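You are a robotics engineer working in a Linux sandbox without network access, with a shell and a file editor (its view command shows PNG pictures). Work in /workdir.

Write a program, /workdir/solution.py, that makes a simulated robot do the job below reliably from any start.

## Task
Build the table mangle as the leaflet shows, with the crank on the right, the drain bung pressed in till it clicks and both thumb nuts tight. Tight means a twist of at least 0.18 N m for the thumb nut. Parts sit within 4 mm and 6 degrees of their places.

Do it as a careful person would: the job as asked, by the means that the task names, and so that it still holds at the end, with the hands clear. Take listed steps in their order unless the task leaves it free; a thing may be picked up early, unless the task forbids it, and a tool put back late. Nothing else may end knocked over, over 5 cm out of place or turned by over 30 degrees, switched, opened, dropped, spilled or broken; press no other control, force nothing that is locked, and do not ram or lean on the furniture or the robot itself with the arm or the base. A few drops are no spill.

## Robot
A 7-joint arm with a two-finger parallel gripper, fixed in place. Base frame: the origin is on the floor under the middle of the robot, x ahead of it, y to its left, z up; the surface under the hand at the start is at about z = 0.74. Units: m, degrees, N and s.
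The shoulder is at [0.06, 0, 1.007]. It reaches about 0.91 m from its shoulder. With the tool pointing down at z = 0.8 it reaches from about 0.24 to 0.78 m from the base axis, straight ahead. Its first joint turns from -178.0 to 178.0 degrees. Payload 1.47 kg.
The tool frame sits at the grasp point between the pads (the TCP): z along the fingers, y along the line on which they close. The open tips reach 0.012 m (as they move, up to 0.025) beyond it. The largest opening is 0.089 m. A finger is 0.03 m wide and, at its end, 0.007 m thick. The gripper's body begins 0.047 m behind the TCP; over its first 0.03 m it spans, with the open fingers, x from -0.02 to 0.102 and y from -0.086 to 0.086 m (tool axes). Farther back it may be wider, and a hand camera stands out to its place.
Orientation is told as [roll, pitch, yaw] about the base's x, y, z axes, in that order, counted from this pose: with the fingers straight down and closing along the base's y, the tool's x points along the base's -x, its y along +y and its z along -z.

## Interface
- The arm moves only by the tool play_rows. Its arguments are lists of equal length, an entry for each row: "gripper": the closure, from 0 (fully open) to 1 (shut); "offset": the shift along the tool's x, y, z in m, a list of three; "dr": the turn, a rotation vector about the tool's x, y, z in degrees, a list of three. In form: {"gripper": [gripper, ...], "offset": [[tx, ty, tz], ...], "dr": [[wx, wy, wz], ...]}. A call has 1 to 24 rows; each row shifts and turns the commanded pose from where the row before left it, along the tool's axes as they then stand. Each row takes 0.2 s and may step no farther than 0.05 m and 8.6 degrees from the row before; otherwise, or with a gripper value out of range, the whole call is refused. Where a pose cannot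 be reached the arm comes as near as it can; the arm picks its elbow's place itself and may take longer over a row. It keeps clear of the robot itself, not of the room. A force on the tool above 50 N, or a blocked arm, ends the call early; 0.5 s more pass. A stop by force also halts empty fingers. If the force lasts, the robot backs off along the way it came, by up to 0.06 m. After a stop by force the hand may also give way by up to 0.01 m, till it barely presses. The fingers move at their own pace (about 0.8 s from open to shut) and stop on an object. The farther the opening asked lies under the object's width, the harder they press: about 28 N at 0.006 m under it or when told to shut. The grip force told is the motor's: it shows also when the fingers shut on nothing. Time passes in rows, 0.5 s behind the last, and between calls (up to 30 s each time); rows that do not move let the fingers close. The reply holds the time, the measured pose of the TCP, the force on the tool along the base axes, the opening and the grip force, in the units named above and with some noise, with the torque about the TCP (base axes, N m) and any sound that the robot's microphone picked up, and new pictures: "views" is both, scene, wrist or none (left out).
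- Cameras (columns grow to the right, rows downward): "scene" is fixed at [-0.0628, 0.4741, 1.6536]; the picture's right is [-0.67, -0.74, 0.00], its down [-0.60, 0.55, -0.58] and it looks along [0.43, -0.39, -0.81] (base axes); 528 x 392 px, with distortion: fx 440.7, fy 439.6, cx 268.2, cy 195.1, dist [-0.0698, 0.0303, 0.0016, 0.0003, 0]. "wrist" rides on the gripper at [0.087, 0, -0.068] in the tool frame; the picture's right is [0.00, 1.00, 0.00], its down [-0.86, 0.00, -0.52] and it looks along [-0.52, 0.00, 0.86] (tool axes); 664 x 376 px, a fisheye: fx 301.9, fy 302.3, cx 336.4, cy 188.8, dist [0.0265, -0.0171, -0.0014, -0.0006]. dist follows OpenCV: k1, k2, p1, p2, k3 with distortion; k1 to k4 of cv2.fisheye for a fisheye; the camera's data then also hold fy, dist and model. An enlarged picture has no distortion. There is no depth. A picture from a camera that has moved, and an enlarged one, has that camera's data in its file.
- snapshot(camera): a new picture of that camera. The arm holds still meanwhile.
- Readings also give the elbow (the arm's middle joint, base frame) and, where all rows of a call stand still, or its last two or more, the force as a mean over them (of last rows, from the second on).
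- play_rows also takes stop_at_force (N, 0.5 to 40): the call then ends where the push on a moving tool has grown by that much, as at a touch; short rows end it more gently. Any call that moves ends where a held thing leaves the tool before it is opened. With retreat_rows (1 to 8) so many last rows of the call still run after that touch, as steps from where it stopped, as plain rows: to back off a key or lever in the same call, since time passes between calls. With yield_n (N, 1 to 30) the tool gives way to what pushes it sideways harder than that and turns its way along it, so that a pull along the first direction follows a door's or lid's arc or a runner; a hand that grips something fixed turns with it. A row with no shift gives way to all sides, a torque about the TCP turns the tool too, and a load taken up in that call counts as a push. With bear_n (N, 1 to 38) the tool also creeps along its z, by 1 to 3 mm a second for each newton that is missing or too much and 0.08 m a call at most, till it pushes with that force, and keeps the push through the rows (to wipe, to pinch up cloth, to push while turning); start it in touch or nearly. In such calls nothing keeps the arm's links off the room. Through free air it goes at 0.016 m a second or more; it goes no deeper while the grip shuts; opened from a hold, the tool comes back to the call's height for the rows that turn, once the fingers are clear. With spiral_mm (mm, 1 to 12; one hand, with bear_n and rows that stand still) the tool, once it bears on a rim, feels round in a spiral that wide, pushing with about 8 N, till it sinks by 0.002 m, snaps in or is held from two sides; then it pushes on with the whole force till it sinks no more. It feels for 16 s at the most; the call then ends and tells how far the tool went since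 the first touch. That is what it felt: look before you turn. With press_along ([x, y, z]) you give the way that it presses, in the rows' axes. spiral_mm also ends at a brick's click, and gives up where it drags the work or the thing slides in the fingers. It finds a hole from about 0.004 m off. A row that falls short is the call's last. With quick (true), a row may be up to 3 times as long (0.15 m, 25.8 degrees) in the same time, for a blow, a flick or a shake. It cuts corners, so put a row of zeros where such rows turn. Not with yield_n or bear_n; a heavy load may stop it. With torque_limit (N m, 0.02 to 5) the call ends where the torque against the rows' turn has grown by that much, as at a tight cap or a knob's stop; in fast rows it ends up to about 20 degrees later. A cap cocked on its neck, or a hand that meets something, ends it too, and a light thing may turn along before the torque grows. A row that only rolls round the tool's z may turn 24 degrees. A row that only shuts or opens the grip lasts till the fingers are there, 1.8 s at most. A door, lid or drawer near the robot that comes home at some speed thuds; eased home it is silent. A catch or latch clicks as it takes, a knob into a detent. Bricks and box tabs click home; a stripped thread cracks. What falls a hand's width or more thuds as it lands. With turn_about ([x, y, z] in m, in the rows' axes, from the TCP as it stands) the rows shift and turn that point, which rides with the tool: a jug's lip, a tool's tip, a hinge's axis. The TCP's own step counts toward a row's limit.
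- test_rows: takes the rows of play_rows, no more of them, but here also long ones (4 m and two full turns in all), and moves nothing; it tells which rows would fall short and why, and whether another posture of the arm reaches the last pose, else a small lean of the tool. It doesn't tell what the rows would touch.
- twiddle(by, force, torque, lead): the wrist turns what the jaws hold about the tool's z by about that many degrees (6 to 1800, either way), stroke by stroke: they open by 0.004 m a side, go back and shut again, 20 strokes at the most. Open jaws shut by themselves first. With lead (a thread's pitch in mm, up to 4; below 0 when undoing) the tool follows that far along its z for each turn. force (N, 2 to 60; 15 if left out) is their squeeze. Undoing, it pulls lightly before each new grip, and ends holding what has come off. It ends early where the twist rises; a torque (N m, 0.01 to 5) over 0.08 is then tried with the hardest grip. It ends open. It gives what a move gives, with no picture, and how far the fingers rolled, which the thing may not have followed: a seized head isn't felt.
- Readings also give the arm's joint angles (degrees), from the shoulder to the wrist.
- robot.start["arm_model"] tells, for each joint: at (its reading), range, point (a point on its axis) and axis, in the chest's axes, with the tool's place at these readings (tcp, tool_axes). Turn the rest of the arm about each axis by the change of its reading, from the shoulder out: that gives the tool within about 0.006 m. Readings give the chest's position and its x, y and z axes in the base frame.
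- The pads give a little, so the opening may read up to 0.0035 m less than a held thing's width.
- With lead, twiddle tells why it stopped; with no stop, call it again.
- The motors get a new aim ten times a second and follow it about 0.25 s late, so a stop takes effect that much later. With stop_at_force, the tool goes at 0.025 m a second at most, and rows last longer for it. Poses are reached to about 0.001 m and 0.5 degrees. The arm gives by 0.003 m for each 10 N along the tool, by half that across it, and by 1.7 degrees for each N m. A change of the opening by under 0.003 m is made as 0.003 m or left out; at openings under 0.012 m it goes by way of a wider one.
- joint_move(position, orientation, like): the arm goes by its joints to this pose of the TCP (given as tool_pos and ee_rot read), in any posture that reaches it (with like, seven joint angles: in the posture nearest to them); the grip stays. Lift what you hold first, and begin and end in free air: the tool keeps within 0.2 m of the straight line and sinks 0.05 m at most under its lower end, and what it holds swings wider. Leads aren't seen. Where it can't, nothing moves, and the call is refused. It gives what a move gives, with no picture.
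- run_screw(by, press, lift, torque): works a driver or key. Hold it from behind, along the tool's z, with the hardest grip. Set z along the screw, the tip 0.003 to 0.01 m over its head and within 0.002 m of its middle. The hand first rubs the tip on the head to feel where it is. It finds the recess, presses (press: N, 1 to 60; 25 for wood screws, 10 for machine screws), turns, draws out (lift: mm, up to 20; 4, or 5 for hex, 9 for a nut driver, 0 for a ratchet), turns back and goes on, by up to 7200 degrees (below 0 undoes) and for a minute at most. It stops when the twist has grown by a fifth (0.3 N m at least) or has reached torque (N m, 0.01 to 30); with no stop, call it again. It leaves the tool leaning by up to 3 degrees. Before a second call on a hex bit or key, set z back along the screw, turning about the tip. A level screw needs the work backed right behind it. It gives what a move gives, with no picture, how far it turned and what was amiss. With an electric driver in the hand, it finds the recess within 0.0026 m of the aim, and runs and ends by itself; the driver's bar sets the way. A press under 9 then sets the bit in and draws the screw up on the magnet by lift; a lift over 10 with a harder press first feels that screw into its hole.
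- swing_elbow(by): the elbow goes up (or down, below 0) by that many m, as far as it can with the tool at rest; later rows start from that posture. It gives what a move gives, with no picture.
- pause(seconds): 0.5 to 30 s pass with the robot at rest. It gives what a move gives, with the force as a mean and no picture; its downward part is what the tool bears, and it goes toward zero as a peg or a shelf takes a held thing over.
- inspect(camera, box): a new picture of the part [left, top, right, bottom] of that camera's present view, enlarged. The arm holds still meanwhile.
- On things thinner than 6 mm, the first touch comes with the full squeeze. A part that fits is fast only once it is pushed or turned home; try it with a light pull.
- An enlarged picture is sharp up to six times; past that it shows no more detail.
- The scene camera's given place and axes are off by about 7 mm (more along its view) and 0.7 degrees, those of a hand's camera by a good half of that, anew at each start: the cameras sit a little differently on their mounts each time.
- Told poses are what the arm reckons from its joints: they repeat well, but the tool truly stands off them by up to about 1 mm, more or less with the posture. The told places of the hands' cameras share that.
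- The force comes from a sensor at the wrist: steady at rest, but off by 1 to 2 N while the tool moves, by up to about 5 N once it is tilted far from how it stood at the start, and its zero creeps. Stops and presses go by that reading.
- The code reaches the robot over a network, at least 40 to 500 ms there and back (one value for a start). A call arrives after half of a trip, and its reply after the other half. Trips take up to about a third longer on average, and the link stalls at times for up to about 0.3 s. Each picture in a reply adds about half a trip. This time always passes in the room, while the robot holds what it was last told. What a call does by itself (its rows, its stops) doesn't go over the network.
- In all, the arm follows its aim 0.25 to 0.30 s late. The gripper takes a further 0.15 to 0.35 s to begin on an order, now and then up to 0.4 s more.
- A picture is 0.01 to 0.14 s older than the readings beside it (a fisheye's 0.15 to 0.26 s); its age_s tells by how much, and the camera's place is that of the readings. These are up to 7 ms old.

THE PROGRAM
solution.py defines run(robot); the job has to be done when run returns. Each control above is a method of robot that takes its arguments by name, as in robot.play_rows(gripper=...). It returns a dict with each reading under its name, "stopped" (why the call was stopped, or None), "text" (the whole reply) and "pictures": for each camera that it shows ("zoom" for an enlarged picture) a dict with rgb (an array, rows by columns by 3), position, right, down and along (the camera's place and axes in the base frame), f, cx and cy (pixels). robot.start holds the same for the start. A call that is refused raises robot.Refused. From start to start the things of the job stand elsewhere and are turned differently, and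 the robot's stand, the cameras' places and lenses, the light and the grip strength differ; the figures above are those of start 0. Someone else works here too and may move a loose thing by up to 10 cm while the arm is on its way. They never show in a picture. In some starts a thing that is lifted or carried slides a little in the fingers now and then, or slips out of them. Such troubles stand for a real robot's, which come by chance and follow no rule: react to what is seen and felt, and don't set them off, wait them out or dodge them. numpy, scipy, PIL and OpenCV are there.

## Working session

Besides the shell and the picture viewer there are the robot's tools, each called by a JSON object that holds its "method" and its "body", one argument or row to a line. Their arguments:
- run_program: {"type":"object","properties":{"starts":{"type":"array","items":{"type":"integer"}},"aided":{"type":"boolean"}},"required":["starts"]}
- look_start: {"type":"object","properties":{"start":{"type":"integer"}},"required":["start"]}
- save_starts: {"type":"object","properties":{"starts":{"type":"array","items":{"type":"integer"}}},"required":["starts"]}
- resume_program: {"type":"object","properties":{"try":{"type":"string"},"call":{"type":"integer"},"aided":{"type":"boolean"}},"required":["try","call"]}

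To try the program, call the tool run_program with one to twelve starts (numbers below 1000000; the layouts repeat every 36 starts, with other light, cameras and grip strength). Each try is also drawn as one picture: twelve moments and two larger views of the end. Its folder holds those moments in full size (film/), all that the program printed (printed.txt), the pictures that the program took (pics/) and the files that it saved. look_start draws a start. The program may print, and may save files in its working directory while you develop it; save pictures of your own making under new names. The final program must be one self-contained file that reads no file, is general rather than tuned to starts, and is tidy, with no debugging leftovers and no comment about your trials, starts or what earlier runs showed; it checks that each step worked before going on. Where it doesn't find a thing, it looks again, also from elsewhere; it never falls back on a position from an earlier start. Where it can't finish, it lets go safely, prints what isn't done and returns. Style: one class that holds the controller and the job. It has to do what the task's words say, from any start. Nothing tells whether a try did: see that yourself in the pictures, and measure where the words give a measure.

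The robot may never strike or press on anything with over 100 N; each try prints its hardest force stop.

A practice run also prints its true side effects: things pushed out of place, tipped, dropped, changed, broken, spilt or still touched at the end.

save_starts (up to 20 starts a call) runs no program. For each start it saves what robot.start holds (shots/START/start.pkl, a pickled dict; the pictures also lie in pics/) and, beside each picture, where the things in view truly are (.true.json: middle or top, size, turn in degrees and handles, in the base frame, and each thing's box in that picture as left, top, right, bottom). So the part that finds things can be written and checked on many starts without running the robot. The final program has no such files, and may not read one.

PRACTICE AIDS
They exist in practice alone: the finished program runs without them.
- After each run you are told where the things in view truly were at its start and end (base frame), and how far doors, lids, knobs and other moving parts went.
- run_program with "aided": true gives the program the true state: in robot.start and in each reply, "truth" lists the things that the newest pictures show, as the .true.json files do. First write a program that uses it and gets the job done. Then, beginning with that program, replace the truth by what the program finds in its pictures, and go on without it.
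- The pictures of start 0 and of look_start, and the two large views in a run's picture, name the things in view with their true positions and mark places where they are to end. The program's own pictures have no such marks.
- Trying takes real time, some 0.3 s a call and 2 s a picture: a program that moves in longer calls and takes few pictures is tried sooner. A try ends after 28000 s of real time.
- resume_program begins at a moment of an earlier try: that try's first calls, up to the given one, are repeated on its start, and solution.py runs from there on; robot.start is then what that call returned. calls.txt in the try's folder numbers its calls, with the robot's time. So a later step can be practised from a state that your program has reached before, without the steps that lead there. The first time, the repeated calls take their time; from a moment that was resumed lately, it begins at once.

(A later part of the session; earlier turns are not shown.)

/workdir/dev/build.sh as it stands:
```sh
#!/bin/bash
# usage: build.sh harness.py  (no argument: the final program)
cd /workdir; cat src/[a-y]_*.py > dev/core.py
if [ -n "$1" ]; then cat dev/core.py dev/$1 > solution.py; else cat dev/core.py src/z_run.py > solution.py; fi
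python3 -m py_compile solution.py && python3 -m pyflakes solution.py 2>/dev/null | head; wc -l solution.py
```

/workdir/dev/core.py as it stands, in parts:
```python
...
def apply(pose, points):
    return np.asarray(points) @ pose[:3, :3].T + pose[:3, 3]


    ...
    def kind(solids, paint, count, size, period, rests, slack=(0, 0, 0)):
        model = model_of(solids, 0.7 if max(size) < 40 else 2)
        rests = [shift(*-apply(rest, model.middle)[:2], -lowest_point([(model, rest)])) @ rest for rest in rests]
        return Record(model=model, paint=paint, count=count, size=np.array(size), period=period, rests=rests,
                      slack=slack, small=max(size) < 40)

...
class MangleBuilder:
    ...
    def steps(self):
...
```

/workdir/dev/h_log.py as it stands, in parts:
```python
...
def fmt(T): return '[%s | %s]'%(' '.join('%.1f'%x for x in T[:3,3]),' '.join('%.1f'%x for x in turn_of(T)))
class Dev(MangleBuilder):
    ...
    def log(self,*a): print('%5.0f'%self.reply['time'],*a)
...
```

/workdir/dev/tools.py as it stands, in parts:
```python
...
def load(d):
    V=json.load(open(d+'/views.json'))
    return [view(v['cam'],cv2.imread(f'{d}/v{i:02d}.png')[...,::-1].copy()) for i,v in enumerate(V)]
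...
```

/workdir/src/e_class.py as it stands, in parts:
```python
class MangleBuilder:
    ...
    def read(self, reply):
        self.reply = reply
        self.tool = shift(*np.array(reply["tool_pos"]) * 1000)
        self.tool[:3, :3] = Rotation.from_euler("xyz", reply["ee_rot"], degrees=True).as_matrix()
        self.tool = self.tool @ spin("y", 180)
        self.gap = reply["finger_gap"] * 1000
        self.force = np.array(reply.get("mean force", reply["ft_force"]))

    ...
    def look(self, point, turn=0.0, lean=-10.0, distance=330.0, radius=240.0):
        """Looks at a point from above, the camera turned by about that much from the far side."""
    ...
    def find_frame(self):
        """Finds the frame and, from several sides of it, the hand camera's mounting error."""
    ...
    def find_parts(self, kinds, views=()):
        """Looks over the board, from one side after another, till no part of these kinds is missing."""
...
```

```bash
cd /workdir && cat src/e_class.py
```

```text
class MangleBuilder:
    """The controller and the job. A step that goes wrong raises RuntimeError and is tried again."""

    def __init__(self, robot):
        self.robot = robot
        self.read(robot.start)
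        self.aim = self.tool
        self.opening = FULL_OPENING
        self.mount = np.eye(4)
        self.hand = model_of(hand_solids(), 3)
        self.frame_model = model_of(frame_solids(), 2)
        self.leaflet = model_of(leaflet_solids(), 6)
        self.kinds = kit()
        self.frame = None
        self.parts = []
        self.held = None

    # ------------------------------------------------------------ moving

    def read(self, reply):
        self.reply = reply
        self.tool = shift(*np.array(reply["tool_pos"]) * 1000)
        self.tool[:3, :3] = Rotation.from_euler("xyz", reply["ee_rot"], degrees=True).as_matrix()
        self.tool = self.tool @ spin("y", 180)
        self.gap = reply["finger_gap"] * 1000
        self.force = np.array(reply.get("mean force", reply["ft_force"]))

    def play(self, *poses, pace=45.0, still=0, **options):
        """Goes straight through the poses, pace mm a row; gives why it was stopped, if it was."""
        rows = []
        for pose in poses:
            change = inv(self.aim) @ pose
            turn = turn_of(change)
            count = int(np.ceil(max(norm(change[:3, 3]) / pace, norm(turn) / 8, 0.1)))
            rows += [(twist(-turn * k / count)[:3, :3] @ change[:3, 3] / count / 1000, turn / count)
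                     for k in range(count)]
            self.aim = pose
        rows += [(np.zeros(3), np.zeros(3))] * still
        for first in range(0, len(rows), 24):
            batch = rows[first:first + 24]
            self.read(self.robot.play_rows(gripper=[1 - self.opening / FULL_OPENING] * len(batch),
                                           offset=[row[0].tolist() for row in batch],
                                           dr=[row[1].tolist() for row in batch], **options))
            if self.reply["stopped"]:
                self.aim = self.tool
                return self.reply["stopped"]
        return None

    def move(self, *poses, pace=45.0, still=0):
        """A move through free air, which has to arrive."""
        stopped = self.play(*poses, pace=pace, still=still)
        self.check_load(stopped)
        miss = inv(self.aim) @ self.tool
        if stopped or norm(miss[:3, 3]) > 6 or norm(turn_of(miss)) > 3:
            self.aim = self.tool
            raise RuntimeError(stopped or "the arm fell short")

    def bodies(self, tool, gap=None):
        """The hand and what it holds, at a tool pose."""
        gap = self.gap if gap is None else gap
        load = [(self.held.kind.model, tool @ self.held.in_hand)] if self.held else []
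        return [(self.hand, tool), (fingers_model(round(max(gap, 0))), tool), *load]

    def things(self, *but):
        """The frame and the parts whose places are known."""
        return [(self.frame_model, self.frame)] + [
            (part.kind.model, part.pose) for part in self.parts
            if part is not self.held and not any(part is other for other in but)]

    def obstacles(self, *but):
        return [*self.things(*but), (self.leaflet, self.frame)]

    def travel(self, goal, still=0):
        """Rises, crosses to the goal at the least height that is clear, and sinks to it."""
        self.aim = start = self.tool
        obstacles = self.obstacles()
        need = min(clearance(self.bodies(pose), obstacles, 25) for pose in (start, goal)) - 2
        turn = norm(turn_of(inv(start) @ goal))
        count = 2 + int(max(norm(goal[:3, 3] - start[:3, 3]) / 40, turn / 7.5))
        level = blend(start, goal, count)
        under = [lowest_point(self.bodies(pose)) - BOARD_HEIGHT for pose in level]
        near = norm(goal[:2, 3] - start[:2, 3]) < 40 and turn < 30
        for height in (0, 100, 150, 225) if near else (100, 150, 225):
            way = [shift(z=max(0, height - low)) @ pose for pose, low in zip(level, under)]
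            way = [*blend(start, way[0], 1 + int(max(0, height - under[0]) / 40))[1:-1], *way,
                   *blend(way[-1], goal, 1 + int(max(0, height - under[-1]) / 40))[1:-1]]
            way = [within_reach(pose) for pose in way]
            if all(clearance(self.bodies(pose), obstacles, need) >= need for pose in way):
                break
        self.move(*way, goal, pace=49, still=still)

    def settle(self, goal, tolerance=0.35):
        """Brings the measured pose onto the goal. Each try comes in anew, which frees the joints' friction."""
        self.move(goal, pace=20, still=2)
        aside = shift(*2 * unit(np.cross(UP, goal[:3, 3])) + 3 * UP)
        for _ in range(5):
            miss = inv(self.tool) @ goal
            if norm(goal[:2, 3] - self.tool[:2, 3]) < tolerance and norm(miss[:3, 3]) < 1 and norm(turn_of(miss)) < 0.3:
                return
            aim = self.aim @ shift(*0.7 * miss[:3, 3]) @ twist(0.7 * turn_of(miss))
            self.move(aside @ aim, aside @ aim, aim, still=2)

    def sink(self, depth, force=5.0, pace=4.0):
        """Goes straight down till it has gone the depth or meets the force; gives the depth left."""
        start = self.tool[2, 3]
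        stopped = self.play(shift(z=-depth) @ self.aim, pace=pace, stop_at_force=force)
        self.check_load(stopped)
        return depth - (start - self.tool[2, 3]) if stopped else 0.0

    def rise(self, height):
        self.move(within_reach(shift(z=height) @ self.aim), pace=15)

    def set_opening(self, opening):
        self.opening = float(np.clip(opening, 0, FULL_OPENING))
        self.play(self.aim)
        self.play(still=2)

    def check_load(self, stopped):
        """Notes a part that has left the fingers."""
        if self.held and self.gap < self.held.width - 4:
            part, self.held = self.held, None
            self.forget(part)
            raise RuntimeError(f"the {part.kind.name} slipped out of the fingers")

    def get_ready(self, azimuth):
        """Brings the arm, high over the table, into its plain elbow-up posture."""
        self.play(shift(z=max(0, 1110 - self.tool[2, 3])) @ self.tool)
        place = apply(spin("z", azimuth), [0.4, 0, 1.11])
        self.read(self.robot.joint_move(position=place.tolist(), orientation=[0, 0, wrap(azimuth + 180)],
                                        like=[azimuth, *READY_JOINTS[1:]]))
        self.aim = self.tool

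    # ------------------------------------------------------------ looking

    def picture(self, point, radius):
        """An enlarged picture from the hand's camera of what is within the radius of the point."""
        local = apply(inv(self.tool @ self.camera), point)
        half = np.clip(self.wide.focal[0] * np.arctan(radius / norm(local)), 45, self.wide.size[1] / 2 - 1)
        spot = np.clip(pixels(self.wide, local), half, self.wide.size - half)
        box = [int(edge) for edge in (*(spot - half), *(spot + half))]
        view = view_of(self.robot.inspect(camera="wrist", box=box)["pictures"]["zoom"])
        view.pose = view.told @ self.mount
        view.fingers = [(fingers_model(round(max(self.gap, 0))), self.tool)]
        return view

    def look(self, point, turn=0.0, lean=-10.0, distance=330.0, radius=240.0):
        """Looks at a point from above, the camera turned by about that much from the far side."""
        choices = []
        for less, more, farther in product((1, 0.75, 0.5), range(-30, 31, 10), (0, 40, 80)):
            hand = hand_at(bearing_of(point) + turn * less, lean + more)
            tool = shift(*point - apply(hand, CAMERA_PLACE + (distance + farther) * CAMERA_AXIS)) @ hand
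            choices.append((60 * strain(tool) ** 4 + abs(more) + 40 * (1 - less) + farther / 3, tool))
        for _, tool in sorted(choices, key=lambda choice: choice[0]):
            if clearance(self.bodies(tool), self.obstacles(), 25) >= 25:
                self.travel(tool, still=3)
                return self.picture(point, radius)
        raise RuntimeError("there is no room to look from")

    def spot_frame(self, view):
        """The frame's rough pose, its back away from the robot, from one wide picture."""
        spots = np.array(list(product(range(200, 900, 15), range(-600, 601, 15), [BOARD_HEIGHT + 13])))
        red = sample(paint_field(view, "red", 8), project(view, spots)[None])[0]
        guesses = []
        for _ in range(3):
            spot = spots[red.argmax()]
            red[norm(spots - spot, axis=1) < 80] = 0
            for turn in (-30, 0, 30):
                pose = shift(*spot[:2], BOARD_HEIGHT) @ spin("z", bearing_of(spot) - 90 + turn)
                guesses.append(search(self.frame_model, pose, [view], (50, 50, 0, 0, 0, 20), paint="red", rounds=6))
        return max(guesses, key=lambda guess: guess[1])

    def find_frame(self):
        """Finds the frame and, from several sides of it, the hand camera's mounting error."""
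        self.wide = view_of(self.robot.start["pictures"]["wrist"])
        self.camera = inv(self.tool) @ self.wide.told
        self.frame, score = self.spot_frame(view_of(self.robot.start["pictures"]["scene"]))
        self.get_ready(bearing_of(self.frame[:3, 3]))
        views = []
        for x, turn, lean in ((0, 0, -20), (-30, 85, 0), (-120, 0, 0), (120, 0, 0), (30, -85, 0)):
            views.append(self.look(apply(self.frame, [x, 0, 70]), turn, lean, 340))
            spread = (45, 45, 0, 0, 0, 5) if len(views) == 1 else (10, 10, 0, 0, 0, 2)
            self.frame, _ = search(self.frame_model, self.frame, views, spread, paint="red", rounds=6)
        found = fit(self.frame_model, self.frame, views, (10, 10, 0.5, 0, 0, 3),
                    reaches=(16, 12, 9, 7, 5, 4, 3, 3), mount_doubt=(4, 4, 8, 0.7, 0.7, 0.7))
        self.frame, self.mount = found.pose, inv(views[0].told) @ views[0].pose
        return views

    # ------------------------------------------------------------ keeping track of the parts

    def forget(self, part):
        self.parts = [other for other in self.parts if other is not part]

    def missing(self, kind):
        return kind.count - sum(part.kind is kind for part in self.parts)

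    def match(self, kind, spot, turn, rests, views):
        """The best way to lay a kind of part over what the views show at a spot."""
        blockers = self.things()
        views = sorted(views, key=lambda view: norm(project(view, spot) / view.size - 0.5)
                       - unhidden(view, spot + block((-9, 9), (-9, 9), [10]), blockers).sum())[:3]
        rise, roll, pitch = kind.slack
        spread = (7, 7, 0, 0, 0, 18) if kind.small else (35, 15, rise / 2, roll, pitch, 7)
        guesses = []
        for rest in rests:
            period = kind.period if abs(rest[2, 2]) > 0.9 else 360
            for more in range(0, period or 1, 30 if kind.small else 180):
                axes = spin("z", bearing_of(self.frame[:3, 0]) + turn + more)
                pose = shift(*spot + rise / 2 * UP) @ axes @ rest
                guesses.append(search(kind.model, pose, views, spread, blockers, axes, kind.paint,
                                      rounds=3 if kind.small else 7))
        guesses.sort(key=lambda guess: -guess[1])
        return max((self.sight(kind, pose, views, blockers, 2 if kind.small else 4) for pose, _ in guesses[:3]),
                   key=lambda found: found.merit)

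    def sight(self, kind, pose, views, blockers, doubt):
        """Measures a resting part that is within about the doubt (mm) of a pose."""
        rise, roll, pitch = kind.slack
        axes = spin("z", bearing_of(pose[:3, 0]))
        turn = np.degrees(0.8 * doubt / kind.model.radius)
        pose, score = search(kind.model, pose, views, (doubt, doubt, rise / 2, roll / 2, pitch / 2, turn),
                             blockers, axes, kind.paint, rounds=4)
        found = fit(kind.model, pose, views, (doubt, doubt, 0.4 + rise, roll, pitch, turn), blockers, axes)
        found.merit = score * found.support
        return found

    def take_stock(self, views, kinds, fallen=False):
        """Adds the missing parts of these kinds that the views show; fallen ones may lie any way up."""
        margin = 90 if fallen else 0
        xs, ys = np.arange(-400.0 - margin, 401 + margin, 3), np.arange(-145.0 - margin / 2, 186 + margin, 3)
        grid = apply(self.frame, np.dstack([*np.meshgrid(xs, ys), np.zeros((len(ys), len(xs)))]))
        for kind in sorted(kinds, key=lambda kind: -kind.size.prod()):
            if self.missing(kind):
                rests = kind.rests if fallen or kind.name == "bung" else kind.rests[:1]
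                height = apply(rests[0], kind.model.middle)[2] * UP
                spots = paint_spots(views, kind, rests[0], grid + height, self.things(), 10 if kind.small else 2)
                finds = []
                for spot, turn in spots:
                    if sum(found.merit > 0.65 for found in finds) < self.missing(kind):
                        finds.append(self.match(kind, spot - height, turn, rests, views))
                for found in sorted(finds, key=lambda found: -found.merit):
                    free = clearance([(kind.model, found.pose)], self.things(), 1) > -2.5
                    if found.merit > 0.42 and free and self.missing(kind):
                        self.parts.append(Record(kind=kind, pose=found.pose, placed=False))

    def find_parts(self, kinds, views=()):
        """Looks over the board, from one side after another, till no part of these kinds is missing."""
        views = list(views)
        for sweep, (turn, lean) in enumerate(((0, -10), (70, -10), (-70, -10), (0, -30), (100, 5), (-100, 5))):
            for x in (-270, 0, 270):
                if not any(self.missing(kind) for kind in kinds):
                    return
                views.append(self.look(apply(self.frame, [x, 20, 10]), turn, lean))
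            self.take_stock(views[-8:], kinds, fallen=sweep > 0)

    def review(self, view):
        """Checks the loose parts that the view shows against it, and finds those that were moved."""
        for part in [part for part in self.parts if not part.placed]:
            middle = apply(part.pose, part.kind.model.middle)
            if unhidden(view, middle + block((-12, 12), (-12, 12), [0]), self.things(part)).all():
                found = self.sight(part.kind, part.pose, [view], self.things(part), 2)
                if found.merit < 0.3:
                    self.forget(part)
                    self.take_stock([view], [part.kind])

    # ------------------------------------------------------------ choosing grips

    def room(self, tool, gap, part, pose):
        """The least gap round the hand, and under it, on its way down to a part at a pose."""
        others = self.obstacles(part)
        bodies = [(self.hand, tool), (fingers_model(round(gap)), tool)]
        under = lowest_point(bodies) - lowest_point([(part.kind.model, pose)])
        if pose[2, 3] - BOARD_HEIGHT < 12 and under < 1:
            return 0
        room = clearance(bodies[:1], [(part.kind.model, pose)], 10)
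        for rise in (0, 15, 40, 80):
            room = clearance([(model, shift(z=rise) @ tool) for model, _ in bodies], others, room)
            if room < 0:
                break
        return room

    def best_way(self, part, poses, grip, most_lift=0.0):
        """Of these equal poses of a part, the one where the hand holds it with the least trouble.

        The part may stay up to most_lift above the pose if the hand has no room lower down.
        """
        best = Record(cost=np.inf)
        efforts = [10 * max(strain(shift(z=rise) @ pose @ grip.pose) for rise in (0, 40)) ** 4 for pose in poses]
        for effort, pose in sorted(zip(efforts, poses), key=lambda pair: pair[0]):
            for lift in np.arange(0, most_lift + 0.1, 2 if most_lift > 20 else 0.5):
                cost = effort + 4 * lift / max(most_lift, 1)
                if effort > 12 or cost >= best.cost:
                    break
                raised = shift(z=lift) @ pose
                room = self.room(raised @ grip.pose, grip.width + 2 * grip.play, part, raised)
                if room >= min(2, 0.8 + most_lift / 40) and cost + 8 / room < best.cost:
                    best = Record(cost=cost + 8 / room, pose=pose, lift=lift)
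        return best

    def plan(self, parts, seat, grips, most_lift=0.0):
        """The part, the grip and the ways to take it up and to seat it that cost least."""
        best = Record(cost=np.inf)
        for grip in sorted(grips, key=lambda grip: grip.cost):
            takes = [(self.best_way(part, twins(part.kind, part.pose), grip), part)
                     for part in parts if grip.cost < best.cost]
            take, part = min(takes, key=lambda pair: pair[0].cost, default=(best, None))
            if grip.cost + take.cost < best.cost:
                put = self.best_way(part, twins(part.kind, self.frame @ seat), grip, most_lift)
                if grip.cost + take.cost + put.cost < best.cost:
                    best = Record(cost=grip.cost + take.cost + put.cost, part=part, grip=grip, take=take.pose,
                                  seat=inv(self.frame) @ put.pose, lift=put.lift)
        return best if np.isfinite(best.cost) else None

    def plan_move(self, part):
        """A way to put a part on a free spot of the board, a quarter turn nearer upright if it lies."""
        kind, pose = part.kind, part.pose
        middle, axis = apply(pose, kind.model.middle), pose[:3, 2]
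        upright = axis[2] > 0.9 or not kind.small
        if abs(axis[2]) < 0.7:
            headings = [bearing_of(axis), bearing_of(-axis)]
        else:
            headings = bearing_of(pose[:3, 0]) + np.arange(0, 360, 90 if kind.period else 30)
        ways = []
        for heading, lean in product(headings, (0, 15, -15) if upright else (35, -55, 0, 15, -15)):
            tip = {35: -90, -55: 90}.get(lean, 0)
            hand = hand_at(heading, lean)
            turned = twist(tip * hand[:3, 1] * -1) @ pose
            width = np.ptp(apply(inv(hand) @ pose, np.vstack(kind.model.corners))[:, 1])
            if width > FULL_OPENING - 2 or tip and turned[2, 2] < axis[2] + 0.5:
                continue
            for back, up in product((0, 3, 6), (-4, -1, 2)):
                at = middle + up * UP + back * (twist(tip * hand[:3, 1])[:3, 2] - UP * (tip == 0))
                grip = grip_of(at, heading, lean, width, 3, cost=(back + up) / 3 + (0 if tip or upright else 30))
                grip.pose = inv(pose) @ grip.pose
                rest = shift(*-apply(turned, kind.model.middle)[:2],
                             -lowest_point([(kind.model, turned)])) @ turned
                if lowest_point([(fingers_model(round(width)), rest @ grip.pose)]) > 1:
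                    ways.append((grip.cost + self.best_way(part, [pose], grip).cost, grip, rest))
        spots = apply(self.frame, block(range(-360, 361, 30), range(-110, 151, 30), [0]))
        reach = kind.model.radius + 35
        spots = [spot for spot in spots if all(
            distance_to(model, apply(inv(at), [spot + 5 * UP]), reach) >= reach for model, at in self.obstacles(part))]
        spots.sort(key=lambda spot: norm(spot - middle) / 3 + abs(norm(spot[:2]) - 480))
        for cost, grip, rest in sorted(ways, key=lambda way: way[0])[:6]:
            poses = [shift(*spot) @ spin("z", turn) @ rest for spot in spots[:25] for turn in range(0, 360, 30)]
            put = self.best_way(part, poses, grip) if np.isfinite(cost) else None
            if put and np.isfinite(put.cost):
                return Record(part=part, grip=grip, take=pose, put=put.pose)
        raise RuntimeError(f"the hand has no room to take the {kind.name}")

    # ------------------------------------------------------------ taking and putting

    def pick(self, plan):
        """Takes the planned part, after a last look at it from just above."""
        part, grip, kind = plan.part, plan.grip, plan.part.kind
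        self.opening = min(grip.width + 2 * grip.play, FULL_OPENING)
        top = -lowest_point([(kind.model, FINGERS_DOWN @ plan.take)])
        depth = top - lowest_point([(fingers_model(round(grip.width)), plan.take @ grip.pose)])
        self.travel(within_reach(shift(z=depth + 35) @ plan.take @ grip.pose), still=3)
        view = self.picture(apply(plan.take, kind.model.middle), kind.model.radius + 14)
        found = self.sight(kind, plan.take, [view], self.things(part), 3)
        if found.merit < 0.25:
            self.forget(part)
            raise RuntimeError(f"the {kind.name} is not where it was")
        part.pose = found.pose
        self.settle(shift(z=depth + 4) @ part.pose @ grip.pose, 0.4 if grip.play < 3 else 0.8)
        if self.sink(self.tool[2, 3] - (part.pose @ grip.pose)[2, 3]) > 2:
            self.rise(depth + 20)
            self.forget(part)
            raise RuntimeError(f"the fingers met something at the {kind.name}")
        self.set_opening(grip.width - 8)
        if not -4 < self.gap - grip.width < 2.5:
            self.let_go(grip.width + 2 * grip.play, depth + 20)
            self.forget(part)
            raise RuntimeError(f"the fingers missed the {kind.name}")
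        part.width, part.in_hand = self.gap, inv(self.tool) @ part.pose
        part.in_hand = self.squared(part, grip)
        self.held = part
        self.rise(30)

    def squared(self, part, grip):
        """The part's pose in the hand once the pads have centred and squared it."""
        across = (part.in_hand @ grip.pose)[:3, 1]
        pivot = shift(*apply(part.in_hand @ grip.pose, [0, 0, tip_reach(grip.width)]))
        pose = nudged(part.in_hand, pivot, [0, 0, 0, *swing(across, np.array([0.0, 1, 0]))])
        return shift(y=-pivot[1, 3]) @ pose

    def check_hold(self, view):
        """Measures where the held part sits in the hand; it may have slid."""
        part, kind = self.held, self.held.kind
        pose, blockers = self.tool @ part.in_hand, self.things()
        doubt = (1.5, 0.4, 1.5, 0.4, 3, 0.4)
        found = fit(kind.model, pose, [view], doubt, blockers, self.tool, reaches=(10, 7, 5, 4, 3))
        slid, _ = search(kind.model, pose, [view], (5, 0.5, 6, 0, 12 if kind.small else 5, 0), blockers,
                         self.tool, kind.paint, rounds=7)
        slid = fit(kind.model, slid, [view], doubt, blockers, self.tool)
        if slid.support > found.support + 0.08:
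            found = slid
        if found.support > 0.4:
            part.in_hand = inv(self.tool) @ found.pose
        return found

    def check_frame(self, view):
        """Measures the frame anew; it stands loose on the board."""
        blockers = [(part.kind.model, self.tool @ part.in_hand if part is self.held else part.pose)
                    for part in self.parts]
        found = fit(self.frame_model, self.frame, [view], (1, 1, 0.4, 0, 0, 0.1), blockers, self.frame,
                    reaches=(9, 7, 5, 4, 3))
        if found.support > 0.45:
            for part in self.parts:
                if part.placed:
                    part.pose = found.pose @ inv(self.frame) @ part.pose
            self.frame = found.pose
        return found

    def let_go(self, opening, rise):
        if self.held:
            self.held.pose = self.tool @ self.held.in_hand
        self.held = None
        self.set_opening(opening)
        self.rise(rise)

    def move_aside(self, part):
        """Puts a part where, and the way up that, the hand can take it better."""
        plan = self.plan_move(part)
        self.pick(plan)
        self.travel(shift(z=25) @ plan.put @ inv(part.in_hand), still=3)
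        self.check_hold(self.picture(apply(self.tool @ part.in_hand, part.kind.model.middle),
                                     part.kind.model.radius + 14))
        self.settle(shift(z=6) @ plan.put @ inv(part.in_hand), 1.0)
        self.sink(9, force=3, pace=1)
        self.let_go(plan.grip.width + 12, 45)
        part.pose = plan.put

    def fetch(self, name, seat, grips, most_lift=0.0):
        """Finds a loose part of that name and takes it in a grip that suits the seat."""
        kind = self.kinds[name]
        for _ in range(6):
            self.find_parts([kind] if not self.loose(kind) else [])
            if not self.loose(kind):
                raise RuntimeError(f"the {name} was not found")
            self.review(self.look(np.mean([apply(part.pose, kind.model.middle) for part in self.loose(kind)], axis=0)))
            ready = [part for part in self.loose(kind) if part.pose[2, 2] > 0.9]
            plan = self.plan(ready, seat, grips, most_lift)
            if plan:
                self.pick(plan)
                return plan
            if self.loose(kind):
                self.move_aside(self.loose(kind)[0])
        raise RuntimeError(f"the {name} could not be taken")

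    def loose(self, kind):
        return [part for part in self.parts if part.kind is kind and not part.placed]

    def insert(self, plan, entry, force=6.0, slack=1.5):
        """Lowers the held part to its seat, which it first can touch from the entry height over it."""
        part = plan.part
        self.travel(within_reach(shift(z=entry + 14) @ self.frame @ plan.seat @ inv(part.in_hand)), still=3)
        for aside in ((0, 0), (0, 0), (1, 0), (-1, 0), (0, 1), (0, -1)):
            middle = apply(self.tool @ part.in_hand, part.kind.model.middle)
            view = self.picture(middle - 10 * UP, part.kind.model.radius + 30)
            self.check_hold(view)
            self.check_frame(view)
            goal = self.frame @ shift(*aside) @ plan.seat @ inv(part.in_hand)
            self.settle(shift(z=entry + 3) @ goal)
            beyond = 0.0 if plan.lift else 2.5
            if self.sink(self.tool[2, 3] - goal[2, 3] - plan.lift + beyond, force) < beyond + slack:
                return
            self.move(shift(z=goal[2, 3] + entry + 14 - self.aim[2, 3]) @ self.aim, pace=10, still=3)
        raise RuntimeError(f"the {part.kind.name} does not go in")

    def release(self, plan, rise):
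        """Leaves the held part at its seat and draws the hand up."""
        self.let_go(plan.grip.width + 2 * plan.grip.play, rise)
        plan.part.pose, plan.part.placed = self.frame @ plan.seat, True
```

```bash
cd /workdir && cat src/f_job.py dev/h_log.py dev/lab.py
```

```text
    # ------------------------------------------------------------ the leaflet's steps

    def fit_pan(self):
        grips = [grip_of((x * ahead, 0, 7), heading, lean, 86, 1.4, abs(x + 26) / 5)
                 for (heading, ahead), x, lean in product(((0, 1), (180, -1)), (-26, -32), (0, -10, 10))]
        plan = self.fetch("pan", shift(z=13), grips)
        self.insert(plan, entry=POST_TOP - 13)
        self.release(plan, 40)

    def fit_bung(self):
        pan = next(part for part in self.parts if part.kind.name == "pan")
        hole = inv(self.frame) @ pan.pose @ shift(55, -28, 3.5)
        grips = [grip_of((x, 0, 20.5), 0, lean, 17, 3, abs(x) / 5) for x, lean in product((0, 5, 9), (0, 8, 14, -8))]
        plan = self.fetch("bung", hole @ shift(z=-4), grips, most_lift=4)
        self.insert(plan, entry=4)
        self.release(plan, 25)

    def fit_bearing(self, side):
        grips = [grip_of((0, y, 16), 90, lean, 25, play, abs(y) / 8 + 4 - play)
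                 for y, lean, play in product((0, -6, 6), (0, -10, 10, -20, 20), (4, 2.5))]
        plan = self.fetch("bearing", shift(side * POST_X, 0, 50), grips, most_lift=64)
        self.insert(plan, entry=POST_TOP - 50)
        self.release(plan, 100)

    def fit_roller(self, name, seat):
        grips = [grip_of((x * ahead, 0, -10), heading, lean, 44, 5, abs(x + 26) / 10)
                 for (heading, ahead), x, lean in product(((0, 1), (180, -1)), (-26, -15, 0), (0, -10, 10))]
        for grip in grips:
            grip.pose = inv(seat) @ shift(*seat[:3, 3]) @ grip.pose
        plan = self.fetch(name, seat, grips)
        self.insert(plan, entry=POST_TOP + 15 - seat[2, 3])
        self.release(plan, 60)

    def fit_block(self, side):
        grips = [grip_of((0, y, 14), 90, lean, 25, play, abs(y) / 4 + 4 - play)
                 for y, lean, play in product((0, -6, 6), (0, -10, 10, -20, 20), (4, 2.5))]
        plan = self.fetch("block", shift(side * POST_X, 0, 124), grips, most_lift=4)
        self.insert(plan, entry=POST_TOP - 124)
        self.release(plan, 60)

    def fit_spring(self, side):
        grips = [grip_of((x, 0, 16.5), 0, lean, 15.6, 3, abs(x) / 4) for x, lean in product((0, -4, 4), (0, -8, 8))]
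        plan = self.fetch("spring", shift(side * POST_X, 0, 148), grips, most_lift=10)
        self.insert(plan, entry=POST_TOP - 148)
        self.release(plan, 40)

    def fit_bar(self):
        grips = [grip_of((x, 0, 2), 0, lean, 56, 5, abs(x) / 10) for x, lean in product((0, 20, -20), (0, -10, 10))]
        plan = self.fetch("bar", shift(z=POST_TOP), grips)
        self.insert(plan, entry=STUD_TOP - POST_TOP)
        self.release(plan, 40)

    def fit_nut(self, side):
        grips = [grip_of((0, 0, 6), 0, lean, 29.5, play, 4 - play) for lean, play in product((0, -10, 10), (4, 2.5))]
        plan = self.fetch("nut", shift(side * POST_X, side * STUD_Y, STUD_TOP - 2), grips)
        self.insert(plan, entry=2)
        for _ in range(4):
            self.read(self.robot.twiddle(by=1800, force=15, torque=0.26, lead=1.0))
            print(self.reply["text"])
        self.aim = self.tool
        self.release(plan, 40)

    def fit_guard(self):
        grips = [grip_of((x, 0, 52), 0, lean, 5, 4, abs(x) / 15) for x, lean in product((0, 25, -25), (0, -10, 10))]
        plan = self.fetch("guard", shift(0, 58, 32) @ spin("x", -10), grips, most_lift=3)
        self.insert(plan, entry=9)
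        self.release(plan, 20)

    def steps(self):
        return [("the drip pan", self.fit_pan, ()),
                ("the drain bung", self.fit_bung, ()),
                ("the left bearing", self.fit_bearing, (-1,)),
                ("the right bearing", self.fit_bearing, (1,)),
                ("the crank roller", self.fit_roller, ("crank roller", shift(z=69) @ spin("x", -20))),
                ("the plain roller", self.fit_roller, ("plain roller", shift(z=113))),
                ("the left pressure block", self.fit_block, (-1,)),
                ("the right pressure block", self.fit_block, (1,)),
                ("the left spring", self.fit_spring, (-1,)),
                ("the right spring", self.fit_spring, (1,)),
                ("the top bar", self.fit_bar, ()),
                ("the left thumb nut", self.fit_nut, (-1,)),
                ("the right thumb nut", self.fit_nut, (1,)),
                ("the splash guard", self.fit_guard, ())]


import pickle, time, traceback
def fmt(T): return '[%s | %s]'%(' '.join('%.1f'%x for x in T[:3,3]),' '.join('%.1f'%x for x in turn_of(T)))
class Dev(MangleBuilder):
    npic=0
    def log(self,*a): print('%5.0f'%self.reply['time'],*a)
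    def F(self,T): return fmt(inv(self.frame)@T)
    def picture(self,point,radius):
        v=super().picture(point,radius); self.npic+=1; v.n=self.npic
        self.shots.append(dict(n=self.npic,pose=v.pose,tool=self.tool,gap=self.gap,frame=self.frame,held=self.held and (self.held.kind.name,self.held.in_hand),parts=[(p.kind.name,p.pose,p.placed) for p in self.parts if p is not self.held]))
        return v
    def play(self,*a,**k):
        s=super().play(*a,**k)
        t=self.reply['text']
        extra=[l for l in t.split('\n') if l.split(':')[0] not in ('time','tool_pos','ee_rot','ft_force','torque','finger_gap','grip_force','joint angles','elbow','chest position','chest axes','mean force',"joints allow a turn about the tool's z of") and 'as much as was asked' not in l]
        if extra: self.log('   ROBOT',' / '.join(extra)[:300])
        return s
    def sink(self,depth,*a,**k):
        r=super().sink(depth,*a,**k); self.log('   sink %.1f left %.1f'%(depth,r),'F',self.force,self.held and self.F(self.tool@self.held.in_hand) or ''); return r
    def settle(self,goal,*a):
        t=self.reply['time'];super().settle(goal,*a)
        if norm(goal[:2,3]-self.tool[:2,3])>0.5: self.log('   settle',(goal[:3,3]-self.tool[:3,3]).round(1),round(self.reply['time']-t))
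    def plan(self,*a,**k):
        t=time.time();p=super().plan(*a,**k)
        self.log('  plan',p and ('cost %.1f lift %.1f take %s grip %s'%(p.cost,p.lift,self.F(p.take),fmt(p.grip.pose))),'%.1fs'%(time.time()-t)); return p
    def plan_move(self,part):
        t=time.time();p=super().plan_move(part); self.log('  move aside',self.F(p.take),'->',self.F(p.put),'grip',fmt(p.grip.pose),'%.1fs'%(time.time()-t)); return p
    def pick(self,plan):
        super().pick(plan); self.log('  picked pic',self.npic,'moved',fmt(inv(plan.take)@plan.part.pose),'gap %.1f'%self.gap,'F',self.force,'J',[round(j) for j in self.reply['joint angles']])
    def check_hold(self,view):
        h=self.held.in_hand;f=super().check_hold(view);m=shift(*self.held.kind.model.middle)
        d=inv(self.tool)@f.pose
        self.log('   hold pic',view.n,'%.2f'%f.support,f.count,((d@m)[:3,3]-(h@m)[:3,3]).round(1),turn_of(d@inv(h)).round(1)); return f
    def check_frame(self,view):
        F=self.frame;f=super().check_frame(view); self.log('   frame %.2f'%f.support,f.count,fmt(inv(F)@f.pose)); return f
    def forget(self,part):
        self.log('  FORGET',part.kind.name,self.F(part.pose),'pic',self.npic); super().forget(part)
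    def take_stock(self,views,kinds,fallen=False):
        t=time.time();n=len(self.parts);super().take_stock(views,kinds,fallen)
        self.log('  stock',fallen,[p.kind.name+self.F(p.pose) for p in self.parts[n:]] if n else len(self.parts),'missing',[k.name for k in kinds if self.missing(k)],'%.1fs'%(time.time()-t))
def run(robot):
    b=Dev(robot); b.shots=[]; t=time.time()
    try:
        views=b.find_frame(); b.log('frame',fmt(b.frame),'mount',fmt(b.mount))
        b.find_parts(list(b.kinds.values()),views)
        for name,step,args in b.steps():
            b.log('==',name,'real %.0f'%(time.time()-t)); step(*args)
        b.look(apply(b.frame,[0,0,90]),0,20,330)
    except Exception: traceback.print_exc(file=__import__('sys').stdout)
    pickle.dump(b.shots,open('shots.pkl','wb'))
import sys,time,pickle,json,glob,os
exec(''.join(open(f).read() for f in sorted(glob.glob('/workdir/src/[a-y]_*.py'))))
def pic(p):
    d=json.load(open(p+'.json'));d['rgb']=cv2.imread(p+'.png')[...,::-1].copy();v=view_of(d);v.rgb=d['rgb'];return v
def survey(d):
    S=pickle.load(open(d+'/survey.pkl','rb'));V=[pic(f[:-4]) for f in sorted(glob.glob(d+'/pics/*zoom.png'))]
    if len(V)>len(S['views']): del V[11]
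    for v,s in zip(V,S['views']):
        v.pose=v.told@S['mount'];v.tool=s['tool'];v.gap=s.get('gap',88.8);v.fingers=[(fingers_model(round(max(v.gap,0))),v.tool)]
    return S,V
def draw(v,items,blockers=(),im=None,col=(0,255,0),gamma=1):
    if im is None: im=(255*(v.rgb[...,::-1]/255)**gamma).astype(np.uint8).copy()
    for m,T in items:
        P,_,_=outline(v,m,T,blockers,3000)
        for u in project(v,P): cv2.circle(im,tuple(int(round(a*16)) for a in u),10,col,-1,cv2.LINE_AA,4)
    return im
def sheet(ims,cols=3,size=None,path='/tmp/a.png',flip=False):
    if size: ims=[cv2.resize(i,(size,size),interpolation=cv2.INTER_AREA) for i in ims]
    if flip: ims=[i[::-1,::-1] for i in ims]
    while len(ims)%cols: ims.append(np.zeros_like(ims[0]))
    cv2.imwrite(path,np.vstack([np.hstack(ims[i:i+cols]) for i in range(0,len(ims),cols)]))
NAMES={'drip pan':'pan','crank roller':'crank roller','plain roller':'plain roller','bronze bearing':'bearing','pressure block':'block','pressure spring':'spring','top bar':'bar','splash guard':'guard','thumb nut':'nut','drain bung':'bung'}
def truth(n):
    t={(x['name'],tuple(x['centre'])):x for c in ('scene','wrist') for x in json.load(open(f'/workdir/shots/{n%36}/pics/000_{c}.true.json'))['things']}
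    return [dict(x,name=NAMES[x['name']],c=np.array(x['centre'])*1000) for x in t.values() if x['name'] in NAMES]
def runs(): return [(int(d.split('start')[1]),d) for d in sorted(glob.glob('/workdir/runs/01[01]_*'))]
```

{"method": "run_program", "body": {
  "starts": [0]
}}

```text
start 0: the program ran to its end; ended at 61 s after 22 calls; force stops 0; side effects: none; picture: runs/012_start0/film.png
truly, at the start (base frame, m): drip pan middle [0.33, 0.32, 0.759], turned -90.0 degrees; crank roller middle [0.319, -0.222, 0.771], turned 0.0 degrees; plain roller middle [0.45, 0.3, 0.776], turned -7.0 degrees; bronze bearing middle [0.425, -0.15, 0.762], turned -90.0 degrees; pressure block middle [0.522, -0.268, 0.765], turned 176.0 degrees; pressure spring middle [0.516, -0.139, 0.76], turned 144.0 degrees; bronze bearing middle [0.435, -0.227, 0.762], turned 41.0 degrees; pressure block middle [0.397, -0.294, 0.765], turned 174.0 degrees; pressure spring middle [0.385, -0.229, 0.76], turned 107.0 degrees; top bar middle [0.53, 0.305, 0.763], turned -90.0 degrees; splash guard middle [0.565, -0.24, 0.779], turned -90.0 degrees; thumb nut middle [0.514, -0.201, 0.757], turned 12.0 degrees; thumb nut middle [0.495, -0.33, 0.757], turned -90.0 degrees; drain bung middle [0.3, 0.092, 0.757], turned 50.0 degrees; mangle leaflet middle [0.675, 0.03, 0.883], turned -90.0 degrees; mangle frame middle [0.414, 0.03, 0.846], turned -90.0 degrees
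truly, at the end (base frame, m): drip pan middle [0.347, 0.254, 0.759], turned -90.0 degrees; crank roller middle [0.319, -0.222, 0.771], turned 0.0 degrees; plain roller middle [0.45, 0.3, 0.776], turned 0.0 degrees; pressure block middle [0.397, -0.294, 0.765], turned 174.0 degrees; pressure spring middle [0.385, -0.229, 0.76], turned 107.0 degrees; top bar middle [0.53, 0.305, 0.763], turned -90.0 degrees; splash guard middle [0.565, -0.24, 0.779], turned -90.0 degrees; drain bung middle [0.301, 0.093, 0.757], turned 37.0 degrees; mangle frame middle [0.414, 0.03, 0.846], turned -90.0 degrees; mangle board middle [0.43, 0.03, 0.751], turned -90.0 degrees; orange t-shirt middle [0.421, 0.576, 0.777], its own corners (two of the hem, then the upper outer ends) [[0.425, 0.497, 0.746], [0.417, 0.569, 0.746], [0.519, 0.625, 0.746], [0.344, 0.521, 0.746]], the middle of its top edge [0.444, 0.66, 0.75], 20% lying open; dryer basket middle [0.43, 0.573, 0.785], turned 0.0 degrees; mangle leaflet middle [0.675, 0.03, 0.883], turned -90.0 degrees
   23 frame [411.2 29.0 749.0 | 0.0 0.0 -90.0] mount [3.0 -0.0 -1.3 | -0.5 -0.1 0.6]
   36   stock False 14 missing [] 17.0s
   36 == the drip pan real 54
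   58   plan cost 3.2 lift 0.0 take [-290.2 -79.6 -0.4 | 0.3 -0.6 179.9] grip [-26.0 0.0 19.5 | 180.0 0.0 0.0] 0.2s
   61   FORGET pan [-290.2 -79.6 -0.4 | 0.3 -0.6 179.9] pic 10
Traceback (most recent call last):
  File "solution.py", line 1237, in run
    b.log('==',name,'real %.0f'%(time.time()-t)); step(*args)
                                                  ~~~~^^^^^^^
  File "solution.py", line 1112, in fit_pan
    plan = self.fetch("pan", shift(z=13), grips)
  File "solution.py", line 1076, in fetch
    self.pick(plan)
    ~~~~~~~~~^^^^^^
  File "solution.py", line 1219, in pick
    super().pick(plan); self.log('  picked pic',self.npic,'moved',fmt(inv(plan.take)@plan.part.pose),'gap %.1f'%self.gap,'F',self.force,'J',[round(j) for j in self.reply['joint angles']])
    ~~~~~~~~~~~~^^^^^^
  File "solution.py", line 994, in pick
    raise RuntimeError(f"the {kind.name} is not where it was")
RuntimeError: the pan is not where it was
```

```bash
cd /workdir && cat runs/012_start0/calls.txt | head -30; ls runs/012_start0 runs/012_start0/pics | head -40
python3 - <<'E'
import re
s=open('dev/h_log.py').read()
i=s.index('def run(robot):')
s=s[:i]+'''class Counted:
    def __init__(self,robot): self.r=robot; self.n=0; self.start=robot.start; self.Refused=robot.Refused
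    def __getattr__(self,name):
        def call(**k):
            self.n+=1; return getattr(self.r,name)(**k)
        return call
def run(robot):
    import sys
    robot=Counted(robot)
    b=Dev(robot); b.shots=[]; t=time.time(); first=0
    try:
        if RESUME:
            S=pickle.load(open('/workdir/runs/%s/state_%d.pkl'%RESUME,'rb')); first=RESUME[1]; robot.n=S.pop('n')
            b.parts=[Record(**dict(p,kind=b.kinds[p['kind']])) for p in S.pop('parts')]; b.__dict__.update(S)
        else:
            views=b.find_frame(); b.log('frame',fmt(b.frame),'mount',fmt(b.mount))
            b.find_parts(list(b.kinds.values()),views)
        for i,(name,step,args) in list(enumerate(b.steps()))[first:LAST]:
            pickle.dump(dict(n=robot.n,parts=[dict(p.__dict__,kind=p.kind.name) for p in b.parts],**{k:getattr(b,k) for k in ('frame','mount','wide','camera','opening','aim')}),open('state_%d.pkl'%i,'wb'))
            b.log('==',i,name,'call',robot.n,'real %.0f'%(time.time()-t))
            for k in range(3):
                try: step(*args); break
                except RuntimeError as e:
                    b.log('TROUBLE',e)
                    if b.held or k==2: raise
        b.look(apply(b.frame,[0,0,90]),0,20,330)
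    except Exception: traceback.print_exc(file=sys.stdout)
    pickle.dump(b.shots,open('shots.pkl','wb'))
RESUME=None; LAST=99
'''
open('dev/h_log.py','w').write(s)
E
dev/build.sh h_log.py
```

```text
1 1.8 s play_rows
2 5.5 s joint_move
3 7.7 s play_rows
4 7.8 s inspect
5 12.0 s play_rows
6 12.0 s inspect
7 15.8 s play_rows
8 15.9 s inspect
9 19.4 s play_rows
10 19.4 s inspect
11 23.3 s play_rows
12 23.3 s inspect
13 29.0 s play_rows
14 29.0 s inspect
15 32.3 s play_rows
16 32.4 s inspect
17 35.6 s play_rows
18 35.7 s inspect
19 57.6 s play_rows
20 57.6 s inspect
21 61.2 s play_rows
22 61.2 s inspect
runs/012_start0:
calls.txt
film
film.png
pics
printed.txt
shots.pkl
solution.py

runs/012_start0/pics:
000_scene.json
000_scene.png
000_wrist.json
000_wrist.png
005_zoom.json
005_zoom.png
008_zoom.json
008_zoom.png
010_zoom.json
010_zoom.png
013_zoom.json
013_zoom.png
015_zoom.json
015_zoom.png
018_zoom.json
018_zoom.png
020_zoom.json
020_zoom.png
023_zoom.json
023_zoom.png
026_zoom.json
026_zoom.png
028_zoom.json
028_zoom.png
1259 solution.py
```

{"method": "run_program", "body": {
  "starts": [0]
}}

```text
start 0: the program ran to its end; ended at 689 s after 370 calls; force stops 0; side effects: none; picture: runs/013_start0/film.png
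truly, at the start (base frame, m): drip pan middle [0.33, 0.32, 0.759], turned -90.0 degrees; crank roller middle [0.319, -0.222, 0.771], turned 0.0 degrees; plain roller middle [0.45, 0.3, 0.776], turned -7.0 degrees; bronze bearing middle [0.425, -0.15, 0.762], turned -90.0 degrees; pressure block middle [0.522, -0.268, 0.765], turned 176.0 degrees; pressure spring middle [0.516, -0.139, 0.76], turned 144.0 degrees; bronze bearing middle [0.435, -0.227, 0.762], turned 41.0 degrees; pressure block middle [0.397, -0.294, 0.765], turned 174.0 degrees; pressure spring middle [0.385, -0.229, 0.76], turned 107.0 degrees; top bar middle [0.53, 0.305, 0.763], turned -90.0 degrees; splash guard middle [0.565, -0.24, 0.779], turned -90.0 degrees; thumb nut middle [0.514, -0.201, 0.757], turned 12.0 degrees; thumb nut middle [0.495, -0.33, 0.757], turned -90.0 degrees; drain bung middle [0.3, 0.092, 0.757], turned 50.0 degrees; mangle leaflet middle [0.675, 0.03, 0.883], turned -90.0 degrees; mangle frame middle [0.414, 0.03, 0.846], turned -90.0 degrees
truly, at the end (base frame, m): drip pan middle [0.411, 0.029, 0.773], turned 90.0 degrees; crank roller middle [0.319, -0.222, 0.77], turned 0.0 degrees; plain roller middle [0.45, 0.3, 0.776], turned 0.0 degrees; bronze bearing middle [0.425, -0.15, 0.762], turned -90.0 degrees; pressure block middle [0.522, -0.268, 0.765], turned 176.0 degrees; bronze bearing middle [0.435, -0.227, 0.762], turned 41.0 degrees; pressure spring middle [0.385, -0.229, 0.76], turned 107.0 degrees; top bar middle [0.53, 0.305, 0.763], turned -90.0 degrees; thumb nut middle [0.495, -0.33, 0.757], turned -90.0 degrees; drain bung middle [0.361, 0.388, 0.757], turned 38.0 degrees; orange t-shirt middle [0.421, 0.576, 0.777], its own corners (two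 of the hem, then the upper outer ends) [[0.425, 0.497, 0.746], [0.417, 0.569, 0.746], [0.519, 0.625, 0.746], [0.344, 0.521, 0.746]], the middle of its top edge [0.444, 0.66, 0.75], 20% lying open; dryer basket middle [0.43, 0.573, 0.785], turned 0.0 degrees; mangle frame middle [0.414, 0.03, 0.846], turned -90.0 degrees; mangle board middle [0.43, 0.03, 0.751], turned -90.0 degrees
 [-370.9 -58.1 8.9 | -29.4 86.6 29.4]
  557   plan None 0.0s
  557   move aside [-370.3 -57.9 8.5 | -29.5 86.5 29.5] -> [-370.3 -57.9 8.5 | -29.5 86.5 29.5] grip [-21.0 0.0 13.0 | -0.0 90.0 0.0] 4.6s
  569    sink 16.6 left 0.0 F [0.  0.5 0.9] 
  573   picked pic 55 moved [-0.5 0.3 -0.0 | 0.1 0.0 -0.0] gap 16.8 F [0.6 0.2 0.4] J [61, 18, -8, 123, 4, 39, -78]
  574    hold pic 56 0.50 271 [-2.7 -0.   2.9] [ 0.  -6.3 -0. ]
  576    settle [ 0.2 -0.8  0.4] 2
  578    sink 9.0 left 1.6 F [0.3 0.3 0.9] [-371.2 -57.7 6.7 | -29.3 86.4 29.6]
  586   plan None 0.0s
  586   move aside [-370.3 -57.9 8.5 | -29.5 86.5 29.5] -> [-370.3 -57.9 8.5 | -29.5 86.5 29.5] grip [-21.0 0.0 13.0 | -0.0 90.0 0.0] 4.3s
  598    settle [-0.5  0.  -0.4] 3
  599    sink 16.9 left 0.0 F [0.6 0.3 0.1] 
  604   picked pic 58 moved [-0.3 0.5 -4.1 | 0.0 0.0 -0.0] gap 16.3 F [0.5 0.5 0.1] J [61, 18, -8, 123, 4, 40, -77]
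  605    hold pic 59 0.40 191 [ 0.6 -0.2 -1.1] [-0.   1.7 -0.4]
  607    settle [ 0.6 -0.4 -0.2] 1
  609    sink 9.0 left 3.0 F [0.9 0.7 1.1] [-370.8 -58.3 8.7 | -29.4 86.5 29.4]
  616   plan None 0.0s
  616   move aside [-370.3 -57.9 8.5 | -29.5 86.5 29.5] -> [-370.3 -57.9 8.5 | -29.5 86.5 29.5] grip [-21.0 0.0 13.0 | -0.0 90.0 0.0] 4.5s
  628    settle [-0.5  0.2  0.2] 3
  630    sink 16.3 left 0.0 F [0.7 0.4 0.5] 
  633   picked pic 61 moved [-0.3 0.0 -0.7 | 0.0 0.0 -0.0] gap 16.8 F [0.4 0.5 0.6] J [58, 18, -6, 123, 2, 40, -77]
  635    hold pic 62 0.42 264 [-1.2 -0.   0.7] [ 0.  -0.3 -0. ]
  644    settle [-0.5  0.3 -0.7] 9
  647    sink 9.0 left 1.6 F [0.3 0.5 0.9] [-369.8 -57.6 7.7 | -29.5 86.2 29.7]
  654   plan None 0.0s
  654   move aside [-370.3 -57.9 8.5 | -29.5 86.5 29.5] -> [-370.3 -57.9 8.5 | -29.5 86.5 29.5] grip [-21.0 0.0 13.0 | -0.0 90.0 0.0] 4.5s
  675    sink 16.5 left 0.0 F [0.4 0.4 0.5] 
  678   picked pic 64 moved [-0.6 0.0 -0.9 | -0.2 0.0 0.0] gap 16.8 F [0.4 0.6 0.3] J [59, 18, -7, 123, 3, 39, -78]
  680    hold pic 65 0.39 194 [ 1.3 -0.2 -1. ] [0.  1.9 0.2]
  685    sink 9.0 left 3.7 F [0.5 0.1 1.1] [-369.9 -58.1 9.3 | -29.6 86.4 29.3]
  689 TROUBLE the bung could not be taken
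Traceback (most recent call last):
  File "solution.py", line 1252, in run
    try: step(*args); break
         ~~~~^^^^^^^
  File "solution.py", line 1120, in fit_bung
    plan = self.fetch("bung", hole @ shift(z=-4), grips, most_lift=4)
  File "solution.py", line 1080, in fetch
    raise RuntimeError(f"the {name} could not be taken")
RuntimeError: the bung could not be taken
```

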